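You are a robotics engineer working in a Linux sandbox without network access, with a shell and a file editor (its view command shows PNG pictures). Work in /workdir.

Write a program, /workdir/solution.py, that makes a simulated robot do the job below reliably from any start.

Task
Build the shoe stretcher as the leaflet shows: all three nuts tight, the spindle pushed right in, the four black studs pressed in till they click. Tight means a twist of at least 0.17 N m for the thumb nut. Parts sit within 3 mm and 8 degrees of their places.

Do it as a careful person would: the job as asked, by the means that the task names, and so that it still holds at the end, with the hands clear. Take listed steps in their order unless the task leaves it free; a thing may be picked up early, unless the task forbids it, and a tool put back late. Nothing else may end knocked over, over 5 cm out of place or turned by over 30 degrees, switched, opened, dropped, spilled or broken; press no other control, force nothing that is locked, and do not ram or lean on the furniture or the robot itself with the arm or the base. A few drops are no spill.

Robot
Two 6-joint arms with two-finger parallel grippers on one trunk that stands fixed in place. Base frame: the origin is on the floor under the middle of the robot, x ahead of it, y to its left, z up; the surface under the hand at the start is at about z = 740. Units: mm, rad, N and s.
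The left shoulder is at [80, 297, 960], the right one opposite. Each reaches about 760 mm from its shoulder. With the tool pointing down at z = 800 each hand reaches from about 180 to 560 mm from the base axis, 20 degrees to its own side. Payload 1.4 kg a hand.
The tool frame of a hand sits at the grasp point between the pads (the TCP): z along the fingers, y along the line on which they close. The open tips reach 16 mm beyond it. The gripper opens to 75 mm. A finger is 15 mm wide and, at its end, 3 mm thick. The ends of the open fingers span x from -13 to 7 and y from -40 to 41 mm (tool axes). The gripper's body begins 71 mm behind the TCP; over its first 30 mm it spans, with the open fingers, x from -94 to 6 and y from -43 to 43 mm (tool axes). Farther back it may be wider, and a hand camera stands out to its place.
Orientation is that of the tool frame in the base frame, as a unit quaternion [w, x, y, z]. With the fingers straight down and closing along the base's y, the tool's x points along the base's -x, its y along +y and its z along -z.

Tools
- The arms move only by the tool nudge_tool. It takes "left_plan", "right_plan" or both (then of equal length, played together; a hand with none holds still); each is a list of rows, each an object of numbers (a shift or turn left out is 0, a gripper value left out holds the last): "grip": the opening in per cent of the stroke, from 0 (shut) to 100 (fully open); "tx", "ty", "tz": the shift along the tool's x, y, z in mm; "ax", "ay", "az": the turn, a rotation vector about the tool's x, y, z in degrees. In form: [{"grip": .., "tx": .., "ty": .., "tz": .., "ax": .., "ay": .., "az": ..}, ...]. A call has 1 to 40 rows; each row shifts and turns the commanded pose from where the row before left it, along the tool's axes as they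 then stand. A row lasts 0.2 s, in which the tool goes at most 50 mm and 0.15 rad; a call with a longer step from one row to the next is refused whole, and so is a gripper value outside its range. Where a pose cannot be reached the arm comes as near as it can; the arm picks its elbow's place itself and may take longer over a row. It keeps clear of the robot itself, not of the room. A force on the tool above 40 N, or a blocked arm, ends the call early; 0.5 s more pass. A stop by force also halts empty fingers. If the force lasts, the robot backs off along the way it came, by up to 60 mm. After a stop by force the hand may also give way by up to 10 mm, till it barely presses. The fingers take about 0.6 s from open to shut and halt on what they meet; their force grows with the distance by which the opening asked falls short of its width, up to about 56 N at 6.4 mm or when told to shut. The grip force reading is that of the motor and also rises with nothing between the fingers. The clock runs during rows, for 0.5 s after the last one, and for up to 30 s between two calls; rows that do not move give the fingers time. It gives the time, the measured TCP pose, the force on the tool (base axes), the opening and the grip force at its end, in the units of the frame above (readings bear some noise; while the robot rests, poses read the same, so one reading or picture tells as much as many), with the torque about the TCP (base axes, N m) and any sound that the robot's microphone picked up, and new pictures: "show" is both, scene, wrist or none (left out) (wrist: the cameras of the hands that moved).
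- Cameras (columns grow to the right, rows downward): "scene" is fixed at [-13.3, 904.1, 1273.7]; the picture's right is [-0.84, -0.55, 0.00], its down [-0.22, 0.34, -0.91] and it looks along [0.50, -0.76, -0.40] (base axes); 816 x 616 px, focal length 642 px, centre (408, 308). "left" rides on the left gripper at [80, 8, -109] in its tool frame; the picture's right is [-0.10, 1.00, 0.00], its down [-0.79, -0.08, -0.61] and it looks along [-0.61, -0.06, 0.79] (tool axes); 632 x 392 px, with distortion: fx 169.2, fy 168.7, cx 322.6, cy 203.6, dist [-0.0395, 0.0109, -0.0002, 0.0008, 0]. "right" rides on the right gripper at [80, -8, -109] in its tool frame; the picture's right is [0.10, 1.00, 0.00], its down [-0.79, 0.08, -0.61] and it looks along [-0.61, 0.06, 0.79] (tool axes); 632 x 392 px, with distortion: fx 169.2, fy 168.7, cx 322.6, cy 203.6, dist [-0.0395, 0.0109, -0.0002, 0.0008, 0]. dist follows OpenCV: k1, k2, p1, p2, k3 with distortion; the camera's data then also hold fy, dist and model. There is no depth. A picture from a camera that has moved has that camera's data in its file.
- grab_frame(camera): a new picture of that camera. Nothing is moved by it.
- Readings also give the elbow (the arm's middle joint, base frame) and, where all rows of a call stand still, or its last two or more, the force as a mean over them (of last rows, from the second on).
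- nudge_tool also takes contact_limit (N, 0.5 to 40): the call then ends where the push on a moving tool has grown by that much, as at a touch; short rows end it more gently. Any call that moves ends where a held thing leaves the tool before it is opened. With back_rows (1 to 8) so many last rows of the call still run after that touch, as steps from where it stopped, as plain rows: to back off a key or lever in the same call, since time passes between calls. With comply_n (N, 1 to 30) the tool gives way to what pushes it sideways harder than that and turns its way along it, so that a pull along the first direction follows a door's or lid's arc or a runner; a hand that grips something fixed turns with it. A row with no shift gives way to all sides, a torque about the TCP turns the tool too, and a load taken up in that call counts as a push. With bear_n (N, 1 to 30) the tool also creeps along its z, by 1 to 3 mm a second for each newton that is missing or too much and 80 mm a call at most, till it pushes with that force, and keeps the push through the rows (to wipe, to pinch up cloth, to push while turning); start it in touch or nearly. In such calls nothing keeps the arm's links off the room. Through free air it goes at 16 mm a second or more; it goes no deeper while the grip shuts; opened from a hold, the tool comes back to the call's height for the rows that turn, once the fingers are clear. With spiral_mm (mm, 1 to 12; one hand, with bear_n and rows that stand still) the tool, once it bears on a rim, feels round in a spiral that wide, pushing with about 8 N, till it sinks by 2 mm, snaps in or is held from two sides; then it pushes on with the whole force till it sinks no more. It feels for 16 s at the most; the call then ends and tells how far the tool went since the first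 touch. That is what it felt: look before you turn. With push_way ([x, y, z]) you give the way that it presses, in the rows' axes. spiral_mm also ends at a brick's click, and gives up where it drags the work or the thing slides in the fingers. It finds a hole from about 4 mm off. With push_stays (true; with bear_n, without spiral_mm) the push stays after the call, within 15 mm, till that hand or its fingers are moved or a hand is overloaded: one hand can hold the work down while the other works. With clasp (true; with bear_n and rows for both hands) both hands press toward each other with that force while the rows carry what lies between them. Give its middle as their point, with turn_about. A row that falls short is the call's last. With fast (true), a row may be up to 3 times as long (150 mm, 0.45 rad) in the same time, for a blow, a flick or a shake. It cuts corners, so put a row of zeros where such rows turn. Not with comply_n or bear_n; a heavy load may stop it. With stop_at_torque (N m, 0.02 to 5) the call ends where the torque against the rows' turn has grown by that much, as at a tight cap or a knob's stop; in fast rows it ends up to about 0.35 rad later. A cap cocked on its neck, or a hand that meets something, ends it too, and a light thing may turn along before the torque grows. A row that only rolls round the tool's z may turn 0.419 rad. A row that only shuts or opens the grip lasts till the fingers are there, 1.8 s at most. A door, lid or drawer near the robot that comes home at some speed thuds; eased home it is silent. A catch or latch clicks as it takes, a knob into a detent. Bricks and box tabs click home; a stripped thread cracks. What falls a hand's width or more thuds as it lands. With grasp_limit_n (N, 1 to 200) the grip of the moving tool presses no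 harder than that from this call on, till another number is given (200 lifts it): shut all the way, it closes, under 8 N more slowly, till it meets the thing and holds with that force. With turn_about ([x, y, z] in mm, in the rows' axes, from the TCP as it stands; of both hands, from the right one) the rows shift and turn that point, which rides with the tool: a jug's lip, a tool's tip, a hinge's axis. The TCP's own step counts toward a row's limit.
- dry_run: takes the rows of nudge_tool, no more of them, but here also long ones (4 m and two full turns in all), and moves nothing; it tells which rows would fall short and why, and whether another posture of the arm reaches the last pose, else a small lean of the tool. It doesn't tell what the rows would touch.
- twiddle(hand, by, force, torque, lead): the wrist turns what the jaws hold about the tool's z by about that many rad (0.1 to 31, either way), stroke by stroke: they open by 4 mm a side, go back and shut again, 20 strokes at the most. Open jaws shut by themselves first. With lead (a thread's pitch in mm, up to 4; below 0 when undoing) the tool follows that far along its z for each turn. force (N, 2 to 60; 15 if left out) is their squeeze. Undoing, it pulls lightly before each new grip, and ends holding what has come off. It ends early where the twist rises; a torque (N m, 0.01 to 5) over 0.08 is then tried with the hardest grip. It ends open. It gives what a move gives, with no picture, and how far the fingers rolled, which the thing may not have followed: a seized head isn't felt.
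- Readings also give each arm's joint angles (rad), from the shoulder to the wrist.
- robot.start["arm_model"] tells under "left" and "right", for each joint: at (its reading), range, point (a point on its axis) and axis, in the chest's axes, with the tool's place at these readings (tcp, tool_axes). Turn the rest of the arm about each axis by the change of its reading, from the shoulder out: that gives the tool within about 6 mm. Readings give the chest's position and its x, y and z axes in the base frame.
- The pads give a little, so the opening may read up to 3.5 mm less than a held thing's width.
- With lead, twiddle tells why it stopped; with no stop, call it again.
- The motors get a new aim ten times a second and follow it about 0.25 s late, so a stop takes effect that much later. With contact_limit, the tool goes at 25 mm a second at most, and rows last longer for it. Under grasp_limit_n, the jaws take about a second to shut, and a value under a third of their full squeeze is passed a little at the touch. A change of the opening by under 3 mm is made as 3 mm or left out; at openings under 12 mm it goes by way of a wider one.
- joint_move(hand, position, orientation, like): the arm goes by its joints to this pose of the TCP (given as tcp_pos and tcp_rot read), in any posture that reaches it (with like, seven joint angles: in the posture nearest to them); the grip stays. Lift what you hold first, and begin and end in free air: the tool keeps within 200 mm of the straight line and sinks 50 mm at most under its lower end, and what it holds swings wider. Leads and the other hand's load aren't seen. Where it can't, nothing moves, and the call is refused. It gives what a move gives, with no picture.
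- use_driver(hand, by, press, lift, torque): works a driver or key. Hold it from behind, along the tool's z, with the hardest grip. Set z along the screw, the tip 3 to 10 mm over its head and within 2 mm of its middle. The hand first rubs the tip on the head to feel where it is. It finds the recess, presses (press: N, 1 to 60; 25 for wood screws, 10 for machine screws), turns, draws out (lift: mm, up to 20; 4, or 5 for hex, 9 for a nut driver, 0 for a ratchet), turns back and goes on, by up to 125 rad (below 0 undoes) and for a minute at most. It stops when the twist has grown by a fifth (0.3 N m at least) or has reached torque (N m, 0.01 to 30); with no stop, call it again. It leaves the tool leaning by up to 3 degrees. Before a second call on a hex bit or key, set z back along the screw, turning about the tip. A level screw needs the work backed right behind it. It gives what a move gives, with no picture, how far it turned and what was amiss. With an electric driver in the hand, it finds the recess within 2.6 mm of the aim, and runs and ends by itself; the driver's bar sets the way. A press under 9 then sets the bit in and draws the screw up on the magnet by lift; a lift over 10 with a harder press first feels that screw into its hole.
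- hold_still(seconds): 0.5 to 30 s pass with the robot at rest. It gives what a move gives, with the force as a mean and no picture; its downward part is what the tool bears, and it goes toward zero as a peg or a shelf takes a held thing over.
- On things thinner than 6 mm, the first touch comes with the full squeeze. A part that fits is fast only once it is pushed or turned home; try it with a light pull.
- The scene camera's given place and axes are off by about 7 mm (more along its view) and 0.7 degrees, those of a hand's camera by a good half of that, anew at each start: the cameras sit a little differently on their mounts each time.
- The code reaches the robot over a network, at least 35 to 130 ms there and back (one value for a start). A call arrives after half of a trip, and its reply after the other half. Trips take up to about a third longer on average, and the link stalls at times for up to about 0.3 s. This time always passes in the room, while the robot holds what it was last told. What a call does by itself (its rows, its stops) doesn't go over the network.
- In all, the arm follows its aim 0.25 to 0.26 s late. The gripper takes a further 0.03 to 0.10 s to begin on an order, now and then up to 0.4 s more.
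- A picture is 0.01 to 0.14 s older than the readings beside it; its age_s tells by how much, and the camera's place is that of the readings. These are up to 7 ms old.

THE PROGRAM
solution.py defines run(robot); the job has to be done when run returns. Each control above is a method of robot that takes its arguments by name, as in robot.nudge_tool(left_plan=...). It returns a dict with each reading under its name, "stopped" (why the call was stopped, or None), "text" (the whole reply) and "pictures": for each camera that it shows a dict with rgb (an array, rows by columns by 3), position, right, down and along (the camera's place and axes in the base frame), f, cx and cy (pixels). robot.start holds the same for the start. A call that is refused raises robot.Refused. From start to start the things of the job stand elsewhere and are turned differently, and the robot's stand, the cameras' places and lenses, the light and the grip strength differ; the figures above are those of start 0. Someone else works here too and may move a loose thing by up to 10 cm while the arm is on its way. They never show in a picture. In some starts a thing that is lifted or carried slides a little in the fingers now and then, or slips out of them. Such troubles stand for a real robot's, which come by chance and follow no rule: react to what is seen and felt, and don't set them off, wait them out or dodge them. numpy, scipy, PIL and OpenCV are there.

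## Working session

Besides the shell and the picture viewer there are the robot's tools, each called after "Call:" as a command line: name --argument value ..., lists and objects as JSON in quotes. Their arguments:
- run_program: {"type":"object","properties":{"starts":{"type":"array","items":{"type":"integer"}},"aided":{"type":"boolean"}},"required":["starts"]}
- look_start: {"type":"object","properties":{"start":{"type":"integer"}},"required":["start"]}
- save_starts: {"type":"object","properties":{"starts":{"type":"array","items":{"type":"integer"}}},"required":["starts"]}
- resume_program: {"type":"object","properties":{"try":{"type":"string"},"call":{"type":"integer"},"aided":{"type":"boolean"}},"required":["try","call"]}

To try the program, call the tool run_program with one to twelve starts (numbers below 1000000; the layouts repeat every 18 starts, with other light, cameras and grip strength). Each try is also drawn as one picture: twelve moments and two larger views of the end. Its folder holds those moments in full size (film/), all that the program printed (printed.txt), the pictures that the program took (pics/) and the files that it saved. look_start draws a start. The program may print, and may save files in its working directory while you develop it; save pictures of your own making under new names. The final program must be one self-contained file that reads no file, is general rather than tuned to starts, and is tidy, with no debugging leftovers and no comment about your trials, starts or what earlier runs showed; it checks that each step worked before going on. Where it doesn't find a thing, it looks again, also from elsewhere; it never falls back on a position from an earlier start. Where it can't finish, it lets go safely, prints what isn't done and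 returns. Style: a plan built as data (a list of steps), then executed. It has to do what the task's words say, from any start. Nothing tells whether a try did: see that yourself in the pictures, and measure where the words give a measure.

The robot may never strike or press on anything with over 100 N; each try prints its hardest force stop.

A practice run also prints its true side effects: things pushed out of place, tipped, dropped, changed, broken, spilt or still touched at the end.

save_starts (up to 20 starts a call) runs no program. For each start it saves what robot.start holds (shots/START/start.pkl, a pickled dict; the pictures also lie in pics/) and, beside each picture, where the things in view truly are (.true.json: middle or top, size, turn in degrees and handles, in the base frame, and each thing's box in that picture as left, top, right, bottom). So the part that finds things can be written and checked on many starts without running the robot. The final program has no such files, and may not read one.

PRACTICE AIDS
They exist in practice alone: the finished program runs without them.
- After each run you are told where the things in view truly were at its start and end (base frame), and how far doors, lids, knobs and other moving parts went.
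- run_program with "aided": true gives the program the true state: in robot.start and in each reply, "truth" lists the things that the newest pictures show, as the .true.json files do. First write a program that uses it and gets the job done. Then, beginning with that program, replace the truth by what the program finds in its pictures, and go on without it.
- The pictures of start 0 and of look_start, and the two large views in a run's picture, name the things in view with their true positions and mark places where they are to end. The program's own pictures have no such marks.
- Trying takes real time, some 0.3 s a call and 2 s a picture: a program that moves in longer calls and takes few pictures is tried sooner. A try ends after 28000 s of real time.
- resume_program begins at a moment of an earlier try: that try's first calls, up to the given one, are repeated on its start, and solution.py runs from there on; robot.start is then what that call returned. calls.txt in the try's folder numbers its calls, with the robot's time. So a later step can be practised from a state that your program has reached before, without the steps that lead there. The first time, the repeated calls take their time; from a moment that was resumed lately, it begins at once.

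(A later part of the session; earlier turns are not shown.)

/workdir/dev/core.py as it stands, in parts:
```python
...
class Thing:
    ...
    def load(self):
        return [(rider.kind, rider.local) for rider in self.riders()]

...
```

```bash
cd /workdir/src; cat p4_world.py
```

```text
# ---------------------------------------------------------------- what is known

def on_table(T, degrees, mm):
    """The covariance, in the axes of T, of sliding and turning on a level surface."""
    M = np.kron(np.eye(2), T[:3, :3].T)
    return M @ scatter((0.02, 0.02, degrees), (mm, mm, 0.03)) @ M.T


class Thing:
    """A part or fixture. Its holder is a hand, the frame or, on the table, None."""

    def __init__(self, world, kind, T, doubt, holder=None):
        self.world, self.kind, self.shape = world, kind, SHAPES[kind]
        self.slot = world.spare.pop() if world.spare else world.reserve(6)
        self.score, self.credit, self.nearest = 0.0, 0.0, np.inf
        self.place(T, doubt, holder)
        world.things.append(self)

    def place(self, T, doubt, holder=None):
        self.holder, self.local = holder, inverse(holder.pose()) @ T if holder else T
        self.world.doubt[self.slot, :] = self.world.doubt[:, self.slot] = 0
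        self.unsettle(doubt)

    def unsettle(self, doubt):
        self.world.doubt[self.slot, self.slot] += doubt

    def pose(self):
        return self.holder.pose() @ self.local if self.holder else self.local

    def riders(self):
        return [thing for thing in self.world.things if thing.holder is self]

    def load(self):
        return [(rider.kind, rider.local) for rider in self.riders()]

    def middle(self):
        return carry(self.pose(), self.shape.middle)

    def sway(self):
        """How the thing moves with each unknown of the world."""
        J = self.holder.sway() if self.holder else np.zeros((6, len(self.world.doubt)))
        J[:, self.slot] += twist_map(self.pose())
        return J

    def play(self, degrees, mm):
        """The covariance of the ways in which it may have been moved."""
        if isinstance(self.holder, Arm):
            return scatter(degrees, mm / 2)
        return scatter(degrees / 4, mm / 4) if self.holder else on_table(self.pose(), degrees, mm)


class Arm:
    """An arm's readings, and the calibration that turns them into the true pose of its tool."""

    SPREAD = np.r_[[1.2 * DEG] * 5, 2.5 * DEG, [2.0] * 3, [0.25 * DEG] * 3, [1.0] * 3, np.array([0.1, 0.3, 0.4]) * DEG]
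    SAG_JOINTS, SAG = (1, 3, 4), np.array([0.06, 0.45, 0.85]) * DEG
    SLACK = scatter(0.13, 0.45)

    def __init__(self, world, name):
        self.world, self.name, self.side = world, name, SIDES[name]
        self.slot, self.slack = world.reserve(len(self.SPREAD)), world.reserve(6)
        world.doubt[self.slot, self.slot] = np.diag(self.SPREAD ** 2)
        world.doubt[self.slack, self.slack] = self.SLACK
        self.reading, self.opening, self.mount, self.tone, self.known = None, 75.0, None, None, None

    def read(self, reply):
        w, x, y, z = reply[f"{self.name}_tcp_rot"]
        reading = pose(reply[f"{self.name}_tcp_pos"], Rotation.from_quat([x, y, z, w]).as_matrix())
        if self.reading is not None:
            mm, degrees = gap_between(self.reading, reading)
            keep, world = np.exp(-0.15 * np.sqrt(mm + 3 * degrees)), self.world
            world.errors[self.slack] *= keep
            world.doubt[self.slack, :] *= keep
            world.doubt[:, self.slack] *= keep
            world.doubt[self.slack, self.slack] += (1 - keep ** 2) * self.SLACK
        self.reading, self.opening, self.known = reading, reply[f"{self.name}_gripper_width"], None
        self.force = np.array(reply[f"{self.name}_force"], float)
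        self.torque = np.array(reply[f"{self.name}_ft_torque"], float)

    def _terms(self, q):
        """The stand's pose, the joints' errors, the tool's offset and the levers of the hand's weight."""
        errors, frames = self.world.errors[self.slot], arm_chain(self.side, q)
        tilt = np.r_[self.world.errors[self.world.tilt], 0]
        stand = shift(*errors[6:9]) @ spin(tilt, 1 / DEG, arm_base(0))
        weight = carry(frames[5], -70 * Z)
        levers = np.array([np.cross(Z, weight - frames[j][:3, 3]) @ frames[j][:3, int(j < 4)] / 100
                           for j in self.SAG_JOINTS])
        offsets = errors[:6].copy()
        offsets[list(self.SAG_JOINTS)] += levers * (self.SAG + errors[15:])
        return stand, offsets, nudge(errors[9:15] + self.world.errors[self.slack]), levers

    def pose(self):
        if self.known is None:
            q = arm_joints(self.side, self.reading)
            stand, offsets, tool, levers = self._terms(q)
            frames = [stand @ F for F in arm_chain(self.side, q + offsets)]
            T, J = frames[6] @ tool, np.zeros((6, len(self.world.doubt)))
            joints = np.array([twist_map(F)[:, axis] for F, axis in zip(frames, JOINT_AXES)]).T
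            J[:, self.world.tilt] = twist_map(pose(arm_base(0)))[:, :2]
            J[:, self.slot] = np.c_[joints, np.eye(6)[:, 3:], twist_map(T), joints[:, self.SAG_JOINTS] * levers]
            J[:, self.slack] = twist_map(T)
            self.known = T, J
        return self.known[0]

    def pose_for(self, reading):
        """Where the tool truly is when the arm reads so."""
        q = arm_joints(self.side, reading)
        stand, offsets, tool, _ = self._terms(q)
        return stand @ arm_chain(self.side, q + offsets)[6] @ tool

    def play(self, mm):
        """The covariance of the tool's own error when a thing is seen so far off its place."""
        return scatter(0.03 * mm, 0.3 * mm)

    def sway(self):
        self.pose()
        return self.known[1].copy()

    def joints_for(self, tools):
        """Roughly what the joints read when the tool truly is at each of these poses."""
        stand, offsets, tool, _ = self._terms(np.array([0, 0.6, 1.7, 0.85, 0, 0]))
        return arm_joints(self.side, inverse(stand) @ tools @ inverse(tool)) - offsets

    def reading_for(self, T, force=(0, 0, 0)):
        """The command under which the tool truly is at T, while its soft joints let it push with a force."""
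        stand, offsets, tool, _ = self._terms(arm_joints(self.side, T))
        q = arm_joints(self.side, inverse(stand) @ T @ inverse(tool)) - offsets
        *frames, end = arm_chain(self.side, q)
        torques = [np.cross(end[:3, 3] - F[:3, 3], force) @ F[:3, axis] for F, axis in zip(frames, JOINT_AXES)]
        return arm_chain(self.side, q + torques / STIFFNESS)[6]

    def bodies(self, T=None):
        T = self.pose() if T is None else T
        return [(FINGERS[s], T @ shift(y=s * self.opening / 2)) for s in FINGERS] + [(PALM, T)]

    def find_mount(self, picture):
        """Where the camera sits on the hand, from the outline of the open fingers."""
        view = View(picture)
        view.pose = inverse(self.reading) @ view.pose
        level = np.log(view.image).mean(2)
        view.colours = np.dstack([level < np.median(level[330:380, 300:350]) + 0.45] * HOLE).astype(np.float32)
        *fingers, palm = self.bodies(np.eye(4))
        both = Shape([(carry(T, corners), BLACK) for shape, T in fingers for corners in shape.corners], crease=179)
        lever = twist_map(view.pose)
        doubt = lever @ scatter(0.25, 3.5) @ lever.T
        T = view.search(view.outline(both, np.eye(4), [palm]), np.eye(4), doubt)
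        self.mount = inverse(view.refine(both, T, doubt, [palm], (3, 2, 1.5, 1.5))) @ view.pose


class World:
    """A Kalman filter over the errors of both arms and the poses of all things."""

    MATCH, FIND = 0.5, 0.55

    def __init__(self):
        self.errors, self.doubt, self.spare = np.zeros(0), np.zeros((0, 0)), []
        self.arms, self.things, self.loads, self.lost, self.clicked = [], [], dict(HOLDERS), [], False
        self.tilt = self.reserve(2)
        self.doubt[self.tilt, self.tilt] = np.eye(2) * DEG ** 2

    def reserve(self, count):
        self.errors, self.doubt = np.pad(self.errors, (0, count)), np.pad(self.doubt, (0, count))
        for arm in self.arms:
            arm.known = None
        return slice(len(self.errors) - count, len(self.errors))

    def named(self, kind):
        return [thing for thing in self.things if thing.kind == kind]

    def forget(self, thing):
        if thing.kind in HOLDERS and len(self.named(thing.kind)) == 1:
            self.loads[thing.kind] = thing.load()
        for rider in thing.riders():
            self.forget(rider)
        self.things.remove(thing)
        self.spare.append(thing.slot)

    def lose(self, thing):
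        """Forgets a thing, and notes where to look for it."""
        self.lost.append(thing.middle())
        self.forget(thing)

    def bodies(self, but=None):
        return [(thing.shape, thing.pose()) for thing in self.things if not but or but not in (thing, thing.holder)]

    def screens(self, but=None):
        return [body for arm in self.arms for body in arm.bodies()] + self.bodies(but)

    def view(self, arm, picture):
        view = View(picture)
        view.pose = arm.pose() @ arm.mount
        if arm.tone is None:
            arm.tone = view.table_tone()
        view.sort_colours(arm.tone)
        return view

    def track(self, arm, view, thing, plays=(3, 10)):
        """Fits a thing to a picture and learns from it. True: seen; False: not there; None: out of sight."""
        T, screens, shape = thing.pose(), self.screens(thing), thing.shape.laden(thing.load())
        outline = view.outline(shape, T, screens)
        if outline.rim.sum() < 12:
            return None
        J = twist_map(inverse(T)) @ (thing.sway() - arm.sway())
        M, best = twist_map(inverse(T) @ arm.pose()), (-1, 0, T, 0)
        for play, search in [(0, False), (0, True)] + [(play, True) for play in plays]:
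            doubt = 2 * J @ self.doubt @ J.T + scatter(0.15, 0.2)
            doubt += (thing.play(play, play) + M @ arm.play(play) @ M.T) * bool(play)
            found = view.refine(shape, view.search(outline, T, doubt) if search else T, doubt, screens)
            fitted = view.outline(shape, found, screens)
            odds = 0.35 + 0.6 * np.exp(-0.5 * norm(np.divide(gap_between(T, found), (4, 6))) ** 2) if search else 1
            if odds * view.support(fitted) > best[0]:
                best = (odds * view.support(fitted), view.agreement(fitted), found, play)
            if best[1] > self.MATCH + 0.2:
                break
        _, thing.score, found, play = best
        if thing.score < self.MATCH:
            return False
        if play:
            thing.unsettle(thing.play(play, play))
            self.doubt[arm.slack, arm.slack] += arm.play(play) * (thing.holder is not arm)
        self.learn_laden(arm, view, thing, found)
        return True

    def choose(self, arm, view, thing, poses, doubt, least=MATCH):
        """Puts a thing at the first of the poses, or at one that the picture bears out clearly better; False if none."""
        screens, shape = self.screens(thing), thing.shape.laden(thing.load())
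        fits = [view.refine(shape, view.search(view.outline(shape, T, screens), T, doubt, 4, 150), doubt, screens)
                for T in poses]
        outlines = [view.outline(shape, T, screens) for T in fits]
        best = int(np.argmax([view.support(outline) * (0.8 if k else 1) for k, outline in enumerate(outlines)]))
        thing.score = view.agreement(outlines[best])
        if thing.score > least:
            thing.place(poses[best], doubt, thing.holder)
            self.learn_laden(arm, view, thing, fits[best])
        return thing.score > least

    def learn_laden(self, arm, view, thing, found):
        """Learns from a thing and from the best seen of those that ride on it."""
        if not thing.riders():
            return self.learn(arm, view, thing, found)
        moved, fits = found @ inverse(thing.pose()), []
        for member in [thing, *thing.riders()]:
            screens = [body for a in self.arms for body in a.bodies()]
            screens += [(t.shape, moved @ t.pose() if thing in (t, t.holder) else t.pose())
                        for t in self.things if t is not member]
            T = view.refine(member.shape, moved @ member.pose(), scatter(0.4, 0.5), screens, (1.5, 1.5))
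            outline = view.outline(member.shape, T, screens)
            if view.agreement(outline) > self.MATCH:
                fits.append((-outline.rim.sum(), len(fits), member, inverse(view.pose) @ T))
        for _, _, member, seen in sorted(fits)[:4]:
            self.learn(arm, view, member, view.pose @ seen)

    def learn(self, arm, view, thing, found):
        """Takes in that the picture shows a thing at the pose found."""
        T, shape = thing.pose(), thing.shape
        J = twist_map(inverse(T)) @ (thing.sway() - arm.sway())
        pixel = norm(T[:3, 3] - view.pose[:3, 3]) / view.focal[0]
        screens = self.screens(thing) + [(rider.shape, found @ rider.local) for rider in thing.riders()]
        H, g = view.evidence(view.outline(shape, found, screens), 1.5, found)
        soften = np.linalg.inv(np.eye(6) + H @ scatter(0.2 * pixel / shape.radius / DEG, 0.1 * pixel))
        H, g = soften @ H, soften @ (g + H @ move_of(inverse(T) @ found))
        expected = J @ self.doubt @ J.T
        gain = np.linalg.inv(np.eye(6) + H @ expected)
        if (gain @ g) @ expected @ (gain @ g) > 30:
            thing.unsettle(thing.play(3, 3))
            gain = np.linalg.inv(np.eye(6) + H @ J @ self.doubt @ J.T)
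        reach = self.doubt @ J.T
        self.doubt -= reach @ gain @ H @ reach.T
        self.doubt = (self.doubt + self.doubt.T) / 2
        change = reach @ gain @ g
        self.errors += change
        for other in self.things:
            other.local = other.local @ nudge(change[other.slot])
        for other in self.arms:
            other.known = None
        view.pose = arm.pose() @ arm.mount

    def observe(self, arm, view, kinds, fallen=False, area=None):
        """Follows the known things in a picture, corrects those of these kinds that were mistaken, adds new ones."""
        def distance(T):
            return norm(T[:3, 3] - view.pose[:3, 3])

        def rate(thing, score):
            thing.credit = 0.7 * thing.credit + (score - 0.42) * min(1.5, 300 / distance(thing.pose()))
            if score > self.FIND:
                thing.nearest = min(thing.nearest, distance(thing.pose()))

        for thing in sorted(self.things, key=lambda t: distance(t.pose()) / t.shape.radius):
            thing.score = 0.0
            if thing.kind in LOOKS and distance(thing.pose()) < 600 and not thing.holder:
                seen = self.track(arm, view, thing, ())
                if seen or (seen is False and view.share_shown(thing.shape, thing.pose(), self.screens(thing)) > 0.8):
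                    rate(thing, thing.score)
        open_to_doubt = [t for t in self.things if t.kind in kinds and not t.holder and (
            t.score < self.MATCH or (t.kind not in HOLDERS and distance(t.pose()) < 1.1 * t.nearest))]
        settled = [t for t in self.things if t not in open_to_doubt and t.holder not in open_to_doubt]
        for score, kind, guess, found, doubt in list(self.discover(arm, view, kinds, settled, fallen, area)):
            shape = SHAPES[kind]
            rivals = [t for t in open_to_doubt if t in self.things and norm(t.middle() - carry(found, shape.middle)) < 22]
            same = [t for t in rivals if t.kind == kind and t.score > self.MATCH
                    and gap_between(shape.alike(found, t.pose()), t.pose())[1] < 15]
            if same or any(score < t.score + 0.04 or (distance(found) > 1.3 * t.nearest and t.credit > score - 0.42)
                           for t in rivals):
                continue
            for rival in rivals:
                self.forget(rival)
            thing = Thing(self, kind, guess, on_table(guess, 30, 50) + doubt)
            for load, place in self.loads.get(kind, ()):
                Thing(self, load, guess @ place, scatter(0.5, 0.6), thing)
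            self.learn(arm, view, thing, found)
            rate(thing, score)
        for kind in kinds:
            ranked = sorted(self.named(kind), key=lambda t: (not t.holder, -t.credit))
            for k, thing in enumerate(ranked):
                if not thing.holder and (k >= COUNTS[kind] or thing.credit < -0.15):
                    self.forget(thing)

    def discover(self, arm, view, kinds, settled, fallen=False, area=None):
        """What the picture shows of these kinds besides the settled things: score, kind, guess, fit and doubt."""
        shapes, finds = {kind: SHAPES[kind].laden(self.loads.get(kind)) for kind in kinds}, []
        for colour in sorted({LOOKS[kind].colour for kind in kinds}):
            beneath = [t for t in settled if fallen and t.kind in HOLDERS and LOOKS[t.kind].colour != colour]
            floors = [(t.shape, t.pose()) for t in beneath]
            screens = [body for a in self.arms for body in a.bodies()] + finds
            screens += [(t.shape, t.pose()) for t in settled if t not in beneath]
            floor, heights = view.covered(floors), relief(floors)
            akin = {WOOD: (BRASS, 0.9), BRASS: (WOOD, 0.75), BLUE: (WOOD, bool(self.loads["frame"]))}.get(colour, (0, 0))
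            field = view.colours[..., colour] + akin[1] * view.colours[..., akin[0]] * (1 - floor)
            field = 2 * field - 1 + sum(view.colours[..., c] for c in (BLACK, RED) if c != colour)
            for _ in range(2):
                free, before = 1 - view.covered(screens), len(screens)
                batches = [[("link", T) for T in view.hole_pairs(free, area)]] if colour == STEEL else (
                    [(kind, T) for kind, shape in shapes.items() if LOOKS[kind].colour == colour
                     for T in view.best_guesses(LOOKS[kind], shape, fallen, field * free, blob)]
                    for blob in view.blobs(colour, free, floor, area))
                for guesses in batches:
                    guesses = [(kind, view.raised(shapes[kind], T, heights)) for kind, T in guesses]
                    for doubt in (scatter(0.15, 0.2), scatter(5, 1.5))[:1 + fallen]:
                        fits = [(*self.try_out(arm, view, shapes[kind], T, doubt, screens), kind, T) for kind, T in guesses]
                        score, T, kind, guess = max(fits, key=lambda fit: fit[0], default=(0, 0, 0, 0))
                        if score > self.FIND and all(norm(S[:3, 3] - T[:3, 3]) > 18 for _, S in screens):
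                            screens.append((shapes[kind], T))
                            finds.append(screens[-1])
                            yield score, kind, guess, T, doubt
                            break
                if len(screens) == before:
                    break

    def try_out(self, arm, view, shape, guess, doubt, screens):
        J = twist_map(inverse(guess)) @ arm.sway()
        doubt = doubt + J @ self.doubt @ J.T + on_table(guess, 5, 0.03 * shape.radius + 2)
        T = view.refine(shape, view.search(view.outline(shape, guess, screens), guess, doubt, 4, 150), doubt, screens)
        score = view.agreement(view.outline(shape, T, screens))
        return score * min(1, view.share_shown(shape, T, screens) + 0.3), T
```

```bash
cd /workdir; ls runs | tail -12; cat runs/023_start25/trace.txt | grep -n -A40 "fit the bearing 0" | cut -c1-220 | head -70
```

```text
022_start5
022_start9
023_start22
023_start25
023_start26
023_start28
023_start29
023_start30
023_start31
023_start33
023_start34
023_start35
80:=== #119 t190 cpu36 fit the bearing 0
81-#119 plan bearing [755. 207. 740.] y159 left [747. 209. 761.] z[ 0.8 -0.2 -0.6] yaw-36 skew10 w20 o70
82-#122  look l bearing:T0.65
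83-#122  observe ['bearing', 'nut'] False nut0.00 nut0.00 nut0.00 beari0.79
84-#123 nudge_tool stops so far: 1, the hardest at 40 N | stopped in row 6 (left hand): the force on the tool passed its limit at 40 N (the readings are from after the stop); the commanded pose is now the measured one
85-#124  look l bearing:T0.89
86-#124 SETBACK the bearing has been moved
87-=== #124 t204 cpu38 fit the bearing 1
88-#125 nudge_tool stops so far: 1, the hardest at 40 N
89-#126 nudge_tool stops so far: 1, the hardest at 40 N
90-#126 plan bearing [774. 203. 740.] y160 left [763. 205. 774.] z[ 0.8 -0.2 -0.6] yaw-50 skew20 w20 o70
91-#127 joint_move stops so far: 1, the hardest at 40 N
92-#128 nudge_tool stops so far: 1, the hardest at 40 N
93-#129  look l bearing:F0.00
94-#129  observe ['bearing', 'nut'] False nut0.00 nut0.00 nut0.00 beari0.00
95-#129  LOST bearing [774. 203. 740.] y160
96-#130 nudge_tool stops so far: 1, the hardest at 40 N
97-#131  observe ['bearing', 'nut'] False nut0.00 nut0.00 nut0.00
98-#131  observe ['bearing'] True 
99-#132 nudge_tool stops so far: 1, the hardest at 40 N
100-#133  observe ['bearing', 'nut'] False nut0.67 nut0.00 nut0.63 beari0.00
101-#133 plan bearing [756. 207. 740.] y167 left [746. 209. 763.] z[ 0.8 -0.1 -0.6] yaw-28 skew10 w20 o70
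102-#134 nudge_tool stops so far: 1, the hardest at 40 N
103-#135  look l bearing:F0.49
104-#135  observe ['bearing', 'nut'] False nut0.00 nut0.00 nut0.00 beari0.49
105-#135  LOST bearing [756. 207. 740.] y167
106-#136 nudge_tool stops so far: 1, the hardest at 40 N
107-#137  observe ['bearing', 'nut'] False nut0.00 nut0.00 nut0.00
108-#137  observe ['bearing'] True beari0.00
109-#137 SETBACK there is no way to bring the bearing
110-=== #137 t224 cpu45 fit the bearing 2
111-#138 nudge_tool stops so far: 1, the hardest at 40 N
112-#139 nudge_tool stops so far: 1, the hardest at 40 N
113-#139 SETBACK there is no way to bring the bearing
114-=== #139 t229 cpu47 fit the bearing 3
115-#140 nudge_tool stops so far: 1, the hardest at 40 N
116-#141 nudge_tool stops so far: 1, the hardest at 40 N
117-#141 SETBACK there is no way to bring the bearing
118-=== #141 t233 cpu49 fit the bearing 4
119-#142 nudge_tool stops so far: 1, the hardest at 40 N
120-#143 nudge_tool stops so far: 1, the hardest at 40 N
```

```bash
cd /workdir; cat dev/tru.py; cat dev/pic.py | head -30; cat > w/t1.py <<'E'
import pickle,sys,numpy as np
np.set_printoptions(precision=1,suppress=True,linewidth=200)
run,a,b,side=sys.argv[1],int(sys.argv[2]),int(sys.argv[3]),sys.argv[4]
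words=sys.argv[5:]
f=open(f'/workdir/runs/{run}/log.pk','rb')
while True:
    try: n,name,k,r=pickle.load(f)
    except EOFError: break
    if a<=n<=b:
        print(n,name,np.array(r.get(side+'_tcp_pos',0)),'F',np.array(r.get(side+'_force',0)),'T',r.get(side+'_ft_torque'),'w',r.get(side+'_gripper_width'),r.get('stopped'), np.array(r.get(side+'_joint angles',0)).tolist())
        for u in r.get('truth',[]):
            if any(w in u['name'] for w in words): print('      ',u['name'],u['centre'],u.get('turn'),u.get('tilt'))
E
python w/t1.py 023_start25 119 137 left bearing leaflet board spindle
```

```text
# tru.py run word from to : changes in the true place of things whose name has the word
import sys; sys.path.insert(0,'/workdir/dev'); import lg, numpy as np
run,word,a,b=sys.argv[1],sys.argv[2],int(sys.argv[3]),int(sys.argv[4]); tol=float(sys.argv[5]) if len(sys.argv)>5 else 2.5; seen=[]
for e in lg.load(run):
    for t in e[3].get('truth',[]) or []:
        if word in t['name']:
            c=np.r_[t['centre'],t['tilt']/3]
            if not any(np.abs(c-s).max()<tol for s in seen):
                seen.append(c)
                if a<=e[0]<=b: print('#%d'%e[0],*[int(x) for x in t['centre']],'t%d'%t['tilt'],end=' | ')
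print()
# usage: pic.py run n1 n2 ... [-c x0,y0,x1,y1] [-s scale] [-w cols]
import sys,cv2,numpy as np; sys.path.insert(0,'/workdir/dev'); import lg
a=sys.argv[1:]; opt={'-c':'190,60,450,260','-s':'2.4','-w':'2'}
for k in list(opt):
    if k in a: i=a.index(k); opt[k]=a[i+1]; del a[i:i+2]
x0,y0,x1,y1=map(int,opt['-c'].split(',')); sc=float(opt['-s']); ims=[]; L=None
for n in a:
    if '_' in n: L={e[0]:e for e in lg.load(n) if e[3].get('pictures')}; continue
    e=L[min(L,key=lambda m:abs(m-int(n)))]
    im=cv2.imdecode(list(e[3]['pictures'].values())[0]['rgb'],-1)[y0:y1,x0:x1,::-1]
    im=cv2.resize(im,None,fx=sc,fy=sc,interpolation=cv2.INTER_CUBIC); cv2.putText(im,str(e[0]),(3,18),0,.6,(0,0,255),2); ims.append(im)
w=min(int(opt['-w']),len(ims)); ims+=[ims[0]*0]*(-len(ims)%w)
cv2.imwrite('/workdir/w/a.jpg',np.vstack([np.hstack(ims[i:i+w]) for i in range(0,len(ims),w)]),[1,90])
119 nudge_tool [ 386.3 -107.6  832.8] F [-2.1  2.  -0.4] T [-0.01, -0.03, 0.06] w 0.0 None [0.97, 1.121, 0.0, 0.696, 1.258, 1.543, -1.449]
       brass bearing [763.0, 200.0, 755.0] None 0
       spindle [544.0, 156.0, 764.0] None 9
       spindle board [502.0, 140.0, 753.0] None 0
120 joint_move [ 386.3 -108.5  833.8] F [-0.6  0.7 -1. ] T [0.03, -0.04, 0.01] w 0.0 None [0.97, 1.121, 0.0, 0.691, 1.26, 1.543, -1.449]
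       brass bearing [763.0, 200.0, 755.0] None 0
       spindle [544.0, 156.0, 764.0] None 9
121 nudge_tool [753.7 197.3 815.6] F [ 8.4 -1.3 -2.1] T [0.09, 0.07, -0.01] w 69.1 None [0.134, 1.353, 0.0, 0.576, 0.257, 1.422, -0.37]
       brass bearing [763.0, 200.0, 755.0] None 0
       spindle [544.0, 156.0, 764.0] None 9
       spindle board [502.0, 140.0, 753.0] None 0
122 grab_frame 0 F 0 T None w None None 0
       brass bearing [763.0, 200.0, 755.0] None 0
       spindle [544.0, 156.0, 764.0] None 9
       spindle board [502.0, 140.0, 753.0] None 0
123 nudge_tool [768.6 195.5 806.5] F [-8.6  1.2 -0.8] T [-0.06, -0.05, 0.01] w 69.1 stopped in row 6 (left hand): the force on the tool passed its limit at 40 N (the readings are from after the stop); the commanded pose is now the measured one [0.133, 1.445, 0.0, 0.466, 0.211, 1.421, -0.344]
       brass bearing [763.0, 200.0, 755.0] None 0
       spindle [544.0, 156.0, 764.0] None 9
       spindle board [502.0, 140.0, 753.0] None 0
124 grab_frame 0 F 0 T None w None None 0
       brass bearing [763.0, 200.0, 755.0] None 0
       spindle [544.0, 156.0, 764.0] None 9
       spindle board [502.0, 140.0, 753.0] None 0
125 nudge_tool [764.6 196.8 801.3] F [-12.8   2.3  -1.9] T [-0.04, -0.01, -0.01] w 75.1 None [0.133, 1.44, 0.0, 0.482, 0.223, 1.424, -0.346]
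       brass bearing [763.0, 200.0, 755.0] None 0
       spindle [544.0, 156.0, 764.0] None 9
       spindle board [502.0, 140.0, 753.0] None 0
126 nudge_tool [763.3 196.9 820.6] F [-9.8  0.9 -2.4] T [0.01, -0.05, 0.0] w 75.1 None [0.133, 1.398, 0.0, 0.485, 0.264, 1.424, -0.346]
       brass bearing [763.0, 200.0, 755.0] None 0
       spindle [544.0, 156.0, 764.0] None 9
       spindle board [502.0, 140.0, 753.0] None 0
127 joint_move [761.  197.1 812. ] F [-19.1   2.8   0.2] T [0.01, -0.03, -0.01] w 75.1 None [0.131, 1.41, 0.0, 0.489, 0.265, 1.421, -0.342]
       brass bearing [763.0, 200.0, 755.0] None 0
       spindle [544.0, 156.0, 764.0] None 9
       spindle board [502.0, 140.0, 753.0] None 0
128 nudge_tool [770.7 197.2 817.9] F [ 8.8 -1.7 -2. ] T [-0.01, 0.09, 0.02] w 70.0 None [0.152, 1.388, 0.0, 0.56, 0.152, 1.48, -0.492]
       brass bearing [763.0, 200.0, 755.0] None 0
       spindle [544.0, 156.0, 764.0] None 9
129 grab_frame 0 F 0 T None w None None 0
       brass bearing [763.0, 200.0, 755.0] None 0
       spindle [544.0, 156.0, 764.0] None 9
130 nudge_tool [686.  206.3 917.3] F [ 3.6 -1.5  0.9] T [0.02, 0.07, 0.0] w 75.1 None [0.145, 0.895, 0.0, 0.991, 0.384, 1.541, -0.058]
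       brass bearing [763.0, 200.0, 755.0] None 0
       spindle [544.0, 156.0, 764.0] None 9
131 grab_frame 0 F 0 T None w None None 0
       brass bearing [763.0, 200.0, 755.0] None 0
       spindle [544.0, 156.0, 764.0] None 9
132 nudge_tool [383.4 -13.6 877.5] F [ 1.4 -0.6  0.5] T [-0.05, 0.03, 0.0] w 75.1 None [0.764, 0.593, 0.0, 1.459, 0.752, 1.541, -0.047]
       brass bearing [763.0, 200.0, 755.0] None 0
       spindle [544.0, 156.0, 764.0] None 9
       spindle board [502.0, 140.0, 753.0] None 0
133 grab_frame 0 F 0 T None w None None 0
       brass bearing [763.0, 200.0, 755.0] None 0
       spindle [544.0, 156.0, 764.0] None 9
       spindle board [502.0, 140.0, 753.0] None 0
134 nudge_tool [751.5 201.  820.9] F [-3.1  1.3 -0.7] T [0.03, 0.09, 0.02] w 70.0 None [0.154, 1.312, 0.0, 0.635, 0.23, 1.545, -0.272]
       brass bearing [763.0, 200.0, 755.0] None 0
       spindle [544.0, 156.0, 764.0] None 9
       spindle board [502.0, 140.0, 753.0] None 0
135 grab_frame 0 F 0 T None w None None 0
       brass bearing [763.0, 200.0, 755.0] None 0
       spindle [544.0, 156.0, 764.0] None 9
       spindle board [502.0, 140.0, 753.0] None 0
136 nudge_tool [710.2 206.5 881.8] F [4.3 0.2 0.1] T [0.01, 0.03, 0.04] w 75.1 None [0.14, 1.042, 0.0, 0.867, 0.349, 1.545, -0.059]
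       brass bearing [763.0, 200.0, 755.0] None 0
       spindle [544.0, 156.0, 764.0] None 9
       spindle board [502.0, 140.0, 753.0] None 0
137 grab_frame 0 F 0 T None w None None 0
       brass bearing [763.0, 200.0, 755.0] None 0
       spindle [544.0, 156.0, 764.0] None 9
       spindle board [502.0, 140.0, 753.0] None 0
```

```bash
cd /workdir; python w/t1.py 023_start30 48 75 right "toe" | cut -c1-200; grep -n "" runs/023_start30/trace.txt | sed -n 25,75p | cut -c1-200
```

```text
48 nudge_tool [404.3 -33.8 810.9] F [-0.4  0.3 -0.1] T [-0.02, 0.0, 0.01] w 32.4 None [0.719, 0.873, 0.0, 1.25, 1.0, 1.553, -0.733]
       left toe block [731.0, -337.0, 758.0] None 0
       right toe block [401.0, -93.0, 762.0] None 0
49 grab_frame 0 F 0 T None w None None 0
       left toe block [731.0, -337.0, 758.0] None 0
       right toe block [401.0, -93.0, 762.0] None 0
50 joint_move [404.7 -33.7 812. ] F [ 1.6 -0.1  0.2] T [0.0, 0.02, -0.01] w 32.4 None [0.719, 0.871, 0.0, 1.25, 1.0, 1.553, -0.733]
       left toe block [731.0, -337.0, 758.0] None 0
       right toe block [401.0, -93.0, 762.0] None 0
51 nudge_tool [ 719.4 -364.4  819.4] F [-2.7  0.6  1.7] T [0.01, -0.01, 0.01] w 74.7 None [-0.171, 1.164, 0.0, 0.902, 0.22, 1.119, -0.635]
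       left toe block [731.0, -337.0, 758.0] None 0
       right toe block [401.0, -93.0, 762.0] None 0
52 grab_frame 0 F 0 T None w None None 0
       left toe block [731.0, -337.0, 758.0] None 0
       right toe block [401.0, -93.0, 762.0] None 0
53 nudge_tool [ 718.9 -365.2  782.3] F [ 2.2 -0.1 -0.4] T [0.0, 0.05, -0.03] w 74.7 None [-0.173, 1.229, 0.0, 0.927, 0.131, 1.119, -0.635]
       left toe block [731.0, -337.0, 758.0] None 0
       right toe block [401.0, -93.0, 762.0] None 0
54 grab_frame 0 F 0 T None w None None 0
       left toe block [731.0, -337.0, 758.0] None 0
       right toe block [401.0, -93.0, 762.0] None 0
55 nudge_tool [ 718.4 -363.2  769.6] F [-2.7  0.3  0.6] T [-0.01, 0.02, 0.02] w 74.7 None [-0.169, 1.255, 0.0, 0.923, 0.112, 1.119, -0.634]
       left toe block [731.0, -337.0, 758.0] None 0
       right toe block [401.0, -93.0, 762.0] None 0
56 nudge_tool [ 720.3 -362.3  771.6] F [-0.4 -0.2  0.5] T [0.09, -0.04, 0.01] w 48.0 None [-0.169, 1.258, 0.0, 0.913, 0.113, 1.117, -0.632]
       left toe block [735.0, -340.0, 759.0] None 2
       right toe block [401.0, -93.0, 762.0] None 0
57 nudge_tool [ 720.3 -362.3  771.5] F [-1.  -1.1  0.3] T [0.02, -0.03, 0.02] w 60.0 None [-0.169, 1.258, 0.0, 0.913, 0.113, 1.117, -0.63]
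       left toe block [735.0, -340.0, 758.0] None 0
       right toe block [401.0, -93.0, 762.0] None 0
58 nudge_tool [ 715.9 -361.9  811.4] F [ 0.2  0.2 -1.1] T [0.01, 0.02, -0.02] w 60.0 None [-0.169, 1.171, 0.0, 0.915, 0.216, 1.119, -0.632]
       left toe block [735.0, -340.0, 758.0] None 0
       right toe block [401.0, -93.0, 762.0] None 0
59 joint_move [ 716.9 -362.2  813.6] F [-2.1  0.   0.2] T [0.02, 0.01, 0.02] w 60.0 None [-0.169, 1.171, 0.0, 0.906, 0.222, 1.119, -0.632]
       left toe block [735.0, -340.0, 758.0] None 0
       right toe block [401.0, -93.0, 762.0] None 0
60 nudge_tool [ 719.4 -362.   818.5] F [-7.3  1.9  0.7] T [-0.02, -0.03, 0.02] w 75.0 None [-0.168, 1.164, 0.0, 0.908, 0.215, 1.122, -0.63]
       left toe block [735.0, -340.0, 758.0] None 0
       right toe block [401.0, -93.0, 762.0] None 0
61 grab_frame 0 F 0 T None w None None 0
       left toe block [735.0, -340.0, 758.0] None 0
       right toe block [401.0, -93.0, 762.0] None 0
62 nudge_tool [ 720.6 -365.7  780. ] F [-9.   1.4  1.6] T [-0.01, -0.03, -0.06] w 75.0 None [-0.173, 1.25, 0.0, 0.89, 0.152, 1.119, -0.635]
       left toe block [735.0, -340.0, 758.0] None 0
       right toe block [401.0, -93.0, 762.0] None 0
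63 grab_frame 0 F 0 T None w None None 0
       left toe block [735.0, -340.0, 758.0] None 0
       right toe block [401.0, -93.0, 762.0] None 0
64 nudge_tool [ 722.  -365.1  769.4] F [-1.4 -0.1  0.1] T [-0.02, 0.02, 0.01] w 75.0 None [-0.173, 1.283, 0.0, 0.867, 0.147, 1.119, -0.635]
       left toe block [735.0, -340.0, 758.0] None 0
       right toe block [401.0, -93.0, 762.0] None 0
65 nudge_tool [ 724.3 -364.6  770.4] F [-0.7  0.6  0.5] T [0.02, -0.01, 0.0] w 48.0 None [-0.171, 1.286, 0.0, 0.86, 0.141, 1.117, -0.639]
       left toe block [737.0, -341.0, 759.0] None 0
       right toe block [401.0, -93.0, 762.0] None 0
66 nudge_tool [ 724.1 -364.6  767.7] F [0.6 0.1 0.6] T [0.03, 0.03, 0.03] w 60.0 None [-0.171, 1.29, 0.0, 0.86, 0.138, 1.117, -0.637]
       left toe block [737.0, -341.0, 758.0] None 0
       right toe block [401.0, -93.0, 762.0] None 0
67 nudge_tool [ 722.5 -363.9  811.4] F [-0.5  1.  -0.1] T [-0.03, -0.07, 0.0] w 60.0 None [-0.171, 1.21, 0.0, 0.838, 0.253, 1.117, -0.637]
       left toe block [737.0, -341.0, 758.0] None 0
       right toe block [401.0, -93.0, 762.0] None 0
68 joint_move [ 723.  -364.6  813.1] F [ 2.7 -0.6 -0.9] T [0.02, 0.02, 0.0] w 60.0 None [-0.171, 1.206, 0.0, 0.838, 0.253, 1.117, -0.637]
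       left toe block [737.0, -341.0, 758.0] None 0
       right toe block [401.0, -93.0, 762.0] None 0
69 nudge_tool [ 722.8 -365.7  821.5] F [-2.3 -0.2  0. ] T [-0.02, 0.0, -0.04] w 75.0 None [-0.173, 1.19, 0.0, 0.841, 0.26, 1.117, -0.637]
       left toe block [737.0, -341.0, 758.0] None 0
       right toe block [401.0, -93.0, 762.0] None 0
70 grab_frame 0 F 0 T None w None None 0
       left toe block [737.0, -341.0, 758.0] None 0
       right toe block [401.0, -93.0, 762.0] None 0
71 nudge_tool [ 723.6 -366.6  780.6] F [-8.7  1.9  1.3] T [-0.02, -0.01, -0.07] w 75.0 None [-0.176, 1.274, 0.0, 0.834, 0.192, 1.105, -0.651]
       left toe block [737.0, -341.0, 758.0] None 0
       right toe block [401.0, -93.0, 762.0] None 0
72 grab_frame 0 F 0 T None w None None 0
       left toe block [737.0, -341.0, 758.0] None 0
       right toe block [401.0, -93.0, 762.0] None 0
73 nudge_tool [ 725.5 -368.5  771.1] F [-5.7  1.2  1.5] T [0.02, 0.01, -0.01] w 75.0 None [-0.18, 1.309, 0.0, 0.805, 0.188, 1.096, -0.658]
       left toe block [737.0, -341.0, 758.0] None 0
       right toe block [401.0, -93.0, 762.0] None 0
74 nudge_tool [ 727.  -368.7  772.2] F [ 1.2 -1.2  0.8] T [0.02, 0.0, 0.01] w 47.1 None [-0.182, 1.314, 0.0, 0.791, 0.195, 1.093, -0.663]
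       left toe block [739.0, -344.0, 758.0] None 0
       right toe block [401.0, -93.0, 762.0] None 0
75 nudge_tool [ 725.8 -369.4  769.5] F [1.  0.2 0. ] T [-0.02, 0.0, -0.01] w 59.1 None [-0.183, 1.314, 0.0, 0.799, 0.187, 1.091, -0.661]
       left toe block [739.0, -344.0, 758.0] None 0
       right toe block [401.0, -93.0, 762.0] None 0
25:#40  look r frame:T0.76 right toe:T0.84 (dz-1 tilt1/0)
26:#41     F[ 0. -1. -1.] Mz-0.02 w24.3 lag[-0.  -1.6 -0.5] off [-1.6 -0.4 53.4] yaw81
27:#42  look r frame:T0.75 right toe:T0.85 (dz-1 tilt1/1)
28:#43     F[-0.  0. -0.] Mz0.00 w24.3 lag[ 0.5 -2.2 -2.3] off [-0.6 -0.2 41.5] yaw81
29:#44     F[-2. -1.  1.] Mz0.01 w24.3 lag[ 0.4 -1.5 -0.2] off [ 0.3 -0.  25.1] yaw80
30:#45     F[-1.  1.  0.] Mz0.01 w24.3 lag[-0.  -1.8 -1.2] off [-0.3  0.4  9.7] yaw80
31:#46     F[-1. -1.  2.] Mz-0.02 w24.3 lag[ 0.4 -2.2 -4.6] off [-0.7 -0.1 -1.1] yaw80
32:#49  look r frame:T0.72
33:#49  choose right toe True 0.85 moved [-0.1  0.1  0.3 -0.7  0.3 -0.1]
34:#49  left right toe True [-0.6  0.   0.1] frame [433. -21. 740.] y-98
35:=== #49 t80 cpu21 fit the left toe block 0
36:#49 plan left toe [ 724. -349.  740.] y-108 right [ 710. -372.  763.] z[ 0.7  0.3 -0.6] yaw42 skew43 w41 o75
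37:#52  look r left toe:T0.79
38:#52  observe ['heel', 'left toe'] False heel0.00 left 0.80
39:#54  look r left toe:T0.73
40:#56 SETBACK the fingers did not close properly on the left toe
41:=== #56 t96 cpu28 fit the left toe block 1
42:#58 plan left toe [ 724. -349.  740.] y-108 right [ 710. -373.  763.] z[ 0.7  0.3 -0.6] yaw42 skew43 w41 o75
43:#61  look r left toe:T0.75
44:#63  look r left toe:T0.74
45:#65 SETBACK the fingers did not close properly on the left toe
46:=== #65 t110 cpu34 fit the left toe block 2
47:#67 plan left toe [ 727. -351.  740.] y-108 right [ 713. -375.  763.] z[ 0.7  0.3 -0.6] yaw42 skew43 w41 o75
48:#70  look r left toe:T0.74
49:#72  look r left toe:T0.73
50:#74 SETBACK the fingers did not close properly on the left toe
51:=== #74 t128 cpu42 fit the left toe block 3
52:#76 plan left toe [ 729. -354.  740.] y-106 right [ 715. -378.  763.] z[ 0.7  0.3 -0.6] yaw43 skew43 w41 o75
53:#79  look r left toe:T0.75
54:#81  look r left toe:T0.75
55:#83 SETBACK the fingers did not close properly on the left toe
56:=== #83 t144 cpu51 fit the left toe block 4
57:#85 plan left toe [ 732. -356.  740.] y-104 right [ 720. -381.  763.] z[ 0.7  0.4 -0.6] yaw46 skew43 w41 o75
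58:#88  look r left toe:T0.76
59:#90  look r left toe:T0.72
60:#92 SETBACK the fingers did not close properly on the left toe
61:=== #92 t160 cpu57 fit the left toe block 5
62:#94 plan left toe [ 734. -359.  740.] y-103 right [ 722. -384.  763.] z[ 0.7  0.4 -0.6] yaw47 skew43 w41 o75
63:#97  look r left toe:T0.72
64:#99  look r left toe:T0.72
65:#101 nudge_tool stopped in row 1 (right hand): the held thing left the tool; the commanded pose is now the measured one
66:#101 SETBACK the fingers did not close properly on the left toe
67:=== #101 t175 cpu64 fit the left toe block 6
68:#103 plan left toe [ 738. -362.  740.] y-102 right [ 725. -386.  763.] z[ 0.8  0.2 -0.6] yaw33 skew57 w41 o75
69:#106  look r left toe:F0.27
70:#106  observe ['heel', 'left toe'] False heel0.00 left 0.04
71:#106  LOST left toe [ 738. -362.  740.] y-102
72:#108  observe ['heel', 'left toe'] False heel0.00 left 0.00
73:#108 SETBACK there is no way to bring the left toe
74:=== #108 t189 cpu79 fit the left toe block 7
75:#110 SETBACK there is no way to bring the left toe
```

```bash
cd /workdir; cat > w/t2.py <<'E'
import json,glob,numpy as np
rows=[]
for s in range(18):
    seen={}
    for f in glob.glob(f'/workdir/shots/{s}/**/*.true.json',recursive=True):
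        d=json.load(open(f))
        for u in (d if isinstance(d,list) else d.get('things',[])):
            c=u.get('centre') or u.get('middle') or u.get('top')
            seen[(u['name'],tuple(c))]=u
    for (n,c),u in seen.items():
        r=min(np.hypot(c[0]-80,c[1]-s_*297) for s_ in(1,-1))
        if r>570 and 'leaflet' not in n and 'table' not in n: rows.append((round(r),s,n,c,u.get('turn_deg',u.get('yaw'))))
for r in sorted(rows,reverse=True): print(r)
print(u)
E
python w/t2.py; grep -n "CAMERA\|PALM" src/p1_shapes.py; cat dev/plan1.py
```

```text
(690, 7, 'brass bearing', (763.0, 200.0, 755.0), -20.0)
(668, 0, 'brass bearing', (715.0, 503.0, 755.0), -21.0)
(656, 8, 'left toe block', (721.0, -158.0, 758.0), -66.0)
(652, 12, 'left toe block', (731.0, -337.0, 758.0), -106.0)
(623, 13, 'wedge', (691.0, 176.0, 760.0), 61.0)
(623, 8, 'spindle', (703.0, 309.0, 764.0), -115.0)
(604, 11, 'heel block', (664.0, 142.0, 757.0), 64.0)
(603, 5, 'wedge', (683.0, 309.0, 760.0), 178.0)
(592, 5, 'brass bearing', (653.0, 147.0, 755.0), -141.0)
(588, 12, 'spindle', (663.0, 223.0, 764.0), -111.0)
(585, 11, 'spindle', (658.0, 385.0, 764.0), -93.0)
(582, 0, 'left toe block', (648.0, -169.0, 758.0), -105.0)
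(581, 0, 'spindle', (658.0, 359.0, 764.0), -93.0)
(579, 14, 'left toe block', (659.0, -290.0, 758.0), -61.0)
(577, 7, 'left toe block', (657.0, -302.0, 758.0), -91.0)
{'name': 'plug block', 'centre': [298.0, -222.0, 747.0], 'size': [150.0, 40.0, 14.0], 'yaw': -82.0, 'tilt': 0, 'foot_top_z': [740.0, 754.0], 'box': [104, 111, 192, 154]}
237:PALM = Shape([(box(-94, 12, -45, 45, -101, -70), BLACK), (box(-90, 12, -68, 68, -80, -58), BLACK),
239:CAMERA = Shape([([(x, y, z) for x, z in ((94, -98), (66, -119), (82, -141), (110, -119)) for y in (-26, 26)], BLACK),
from cstat import *
import glob,json,sys
def layout(s):
    out=[]
    fs=glob.glob(f'/workdir/shots/{s}/pics/*.true.json')
    ds=[json.load(open(f)) for f in fs]; ds=[d if isinstance(d,list) else d['things'] for d in ds]
    if s<12: ds.append(alltruth(load(f'018_start{s}')))
    for d in ds:
        for t in d:
            if not any(u['name']==t['name'] and np.linalg.norm(np.subtract(u['centre'],t['centre']))<5 for u in out): out.append(t)
    return out
log=load('018_start0'); st=log[0][2]; del log
def make(s):
    b=Builder(type('R',(),{'start':st})); w=b.world; L=layout(s)
    seed(w,[t for t in L if t['name'] not in('pressure stud','link plate','spindle')])
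    for h in ('board','rack'):
        H=w.named(h)[0]
        for k,T in HOLDERS[h]: Thing(w,k,H.pose()@T,scatter(.1,.1),H)
    lf=[flat(*t['centre'][:2],t['yaw'])@shift(y=-96) for t in L if t['name']=='leaflet']+([pickle.load(open(f'../w/site{s}.pkl','rb'))[1]] if s<12 else [])
    if lf: Thing(w,'leaflet',lf[0]@shift(y=-8),scatter(0,0))
    else: print('noleaf',s)
    b.table=pickle.load(open(f'../w/site{s}.pkl','rb'))[0] if s<12 else room_in((MAP_POINTS[...,0]>170)&(np.abs(MAP_POINTS[...,1]+50)<480))
    return b
class Sim:
    pass
def fake(b):
    out=[]
    def move(hand,goal,opening=None):
        if not hasattr(hand,'at'): hand.at=tool_pose((330,300*hand.side,900))
        hand.pose=lambda:hand.at
        p=hand.path_to(goal,b.terrain(hand.load),opening or hand.opening,False); q=arm_joints(hand.side,np.array(p))
        bad=np.maximum(JOINT_LOW-q,q-JOINT_HIGH).max()
        if bad>0: out.append(f'!path{bad:.2f}')
        hand.at=goal
        if opening: hand.opening=opening
    def take(find,goals):
        t=find(); r=Routes(b,t,goals()); h,g,o=r.first(); T=t.pose()@g.tool
        move(h,b.above(h,T),o); h.at=shift(z=22)@T; t.place(h.at@inverse(g.square),scatter(1,1),h); h.load=t; h.fits=g.fits; h.opening=g.width-1
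        sk=gap_between(g.tool,g.square)[1]
        out.append(f'{t.kind[:5]}:{h.name[0]}{np.degrees(np.arccos(-T[2,2]+1e-12*T[2,2])):.0f}'+(f'~{sk:.0f}' if sk>1 else '')+(f'o{o-g.width:.0f}' if o-g.width<15 else ''))
        return h
    def set_down(h,T):
        t=h.load; move(h,shift(z=15)@T@inverse(t.local)); h.load=None; t.place(T,scatter(1,1)); h.at=shift(z=35)@h.at; out.append(f'>({T[0,3]:.0f},{T[1,3]:.0f},{yaw_of(T):.0f})')
    b.take,b.set_down,b.complete=take,set_down,lambda:None
    def put(seat):
        h,twin=b.bring_to(seat,[shift(-195),shift(-88)] if seat.kind=='spindle' else [shift(z=seat.release)]); t=h.load
        T=b.spot(seat)@(shift(-195,0,20) if seat.kind=='spindle' else shift(z=seat.entry+15))@twin@inverse(t.local); move(h,T)
        h.load=None; t.place(b.spot(seat)@twin,scatter(1,1),b.frame())
        if seat.kind=='nut': out.append('s%.0f'%np.ptp(b.stroke_for(seat)[1]))
    return out,put
if __name__=='__main__':
  for s in map(int,sys.argv[1:]):
    t0=time.time(); b=make(s); out,put=fake(b)
    for name,op,*a in PLAN[1:]:
        try:
            put(*a) if a else op(b)
        except Trouble as e:
            out.append(f'!!{e}')
            for h in b.hands: h.load=None
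    print(s,f'{time.time()-t0:.0f}s',' '.join(out),flush=True)
```

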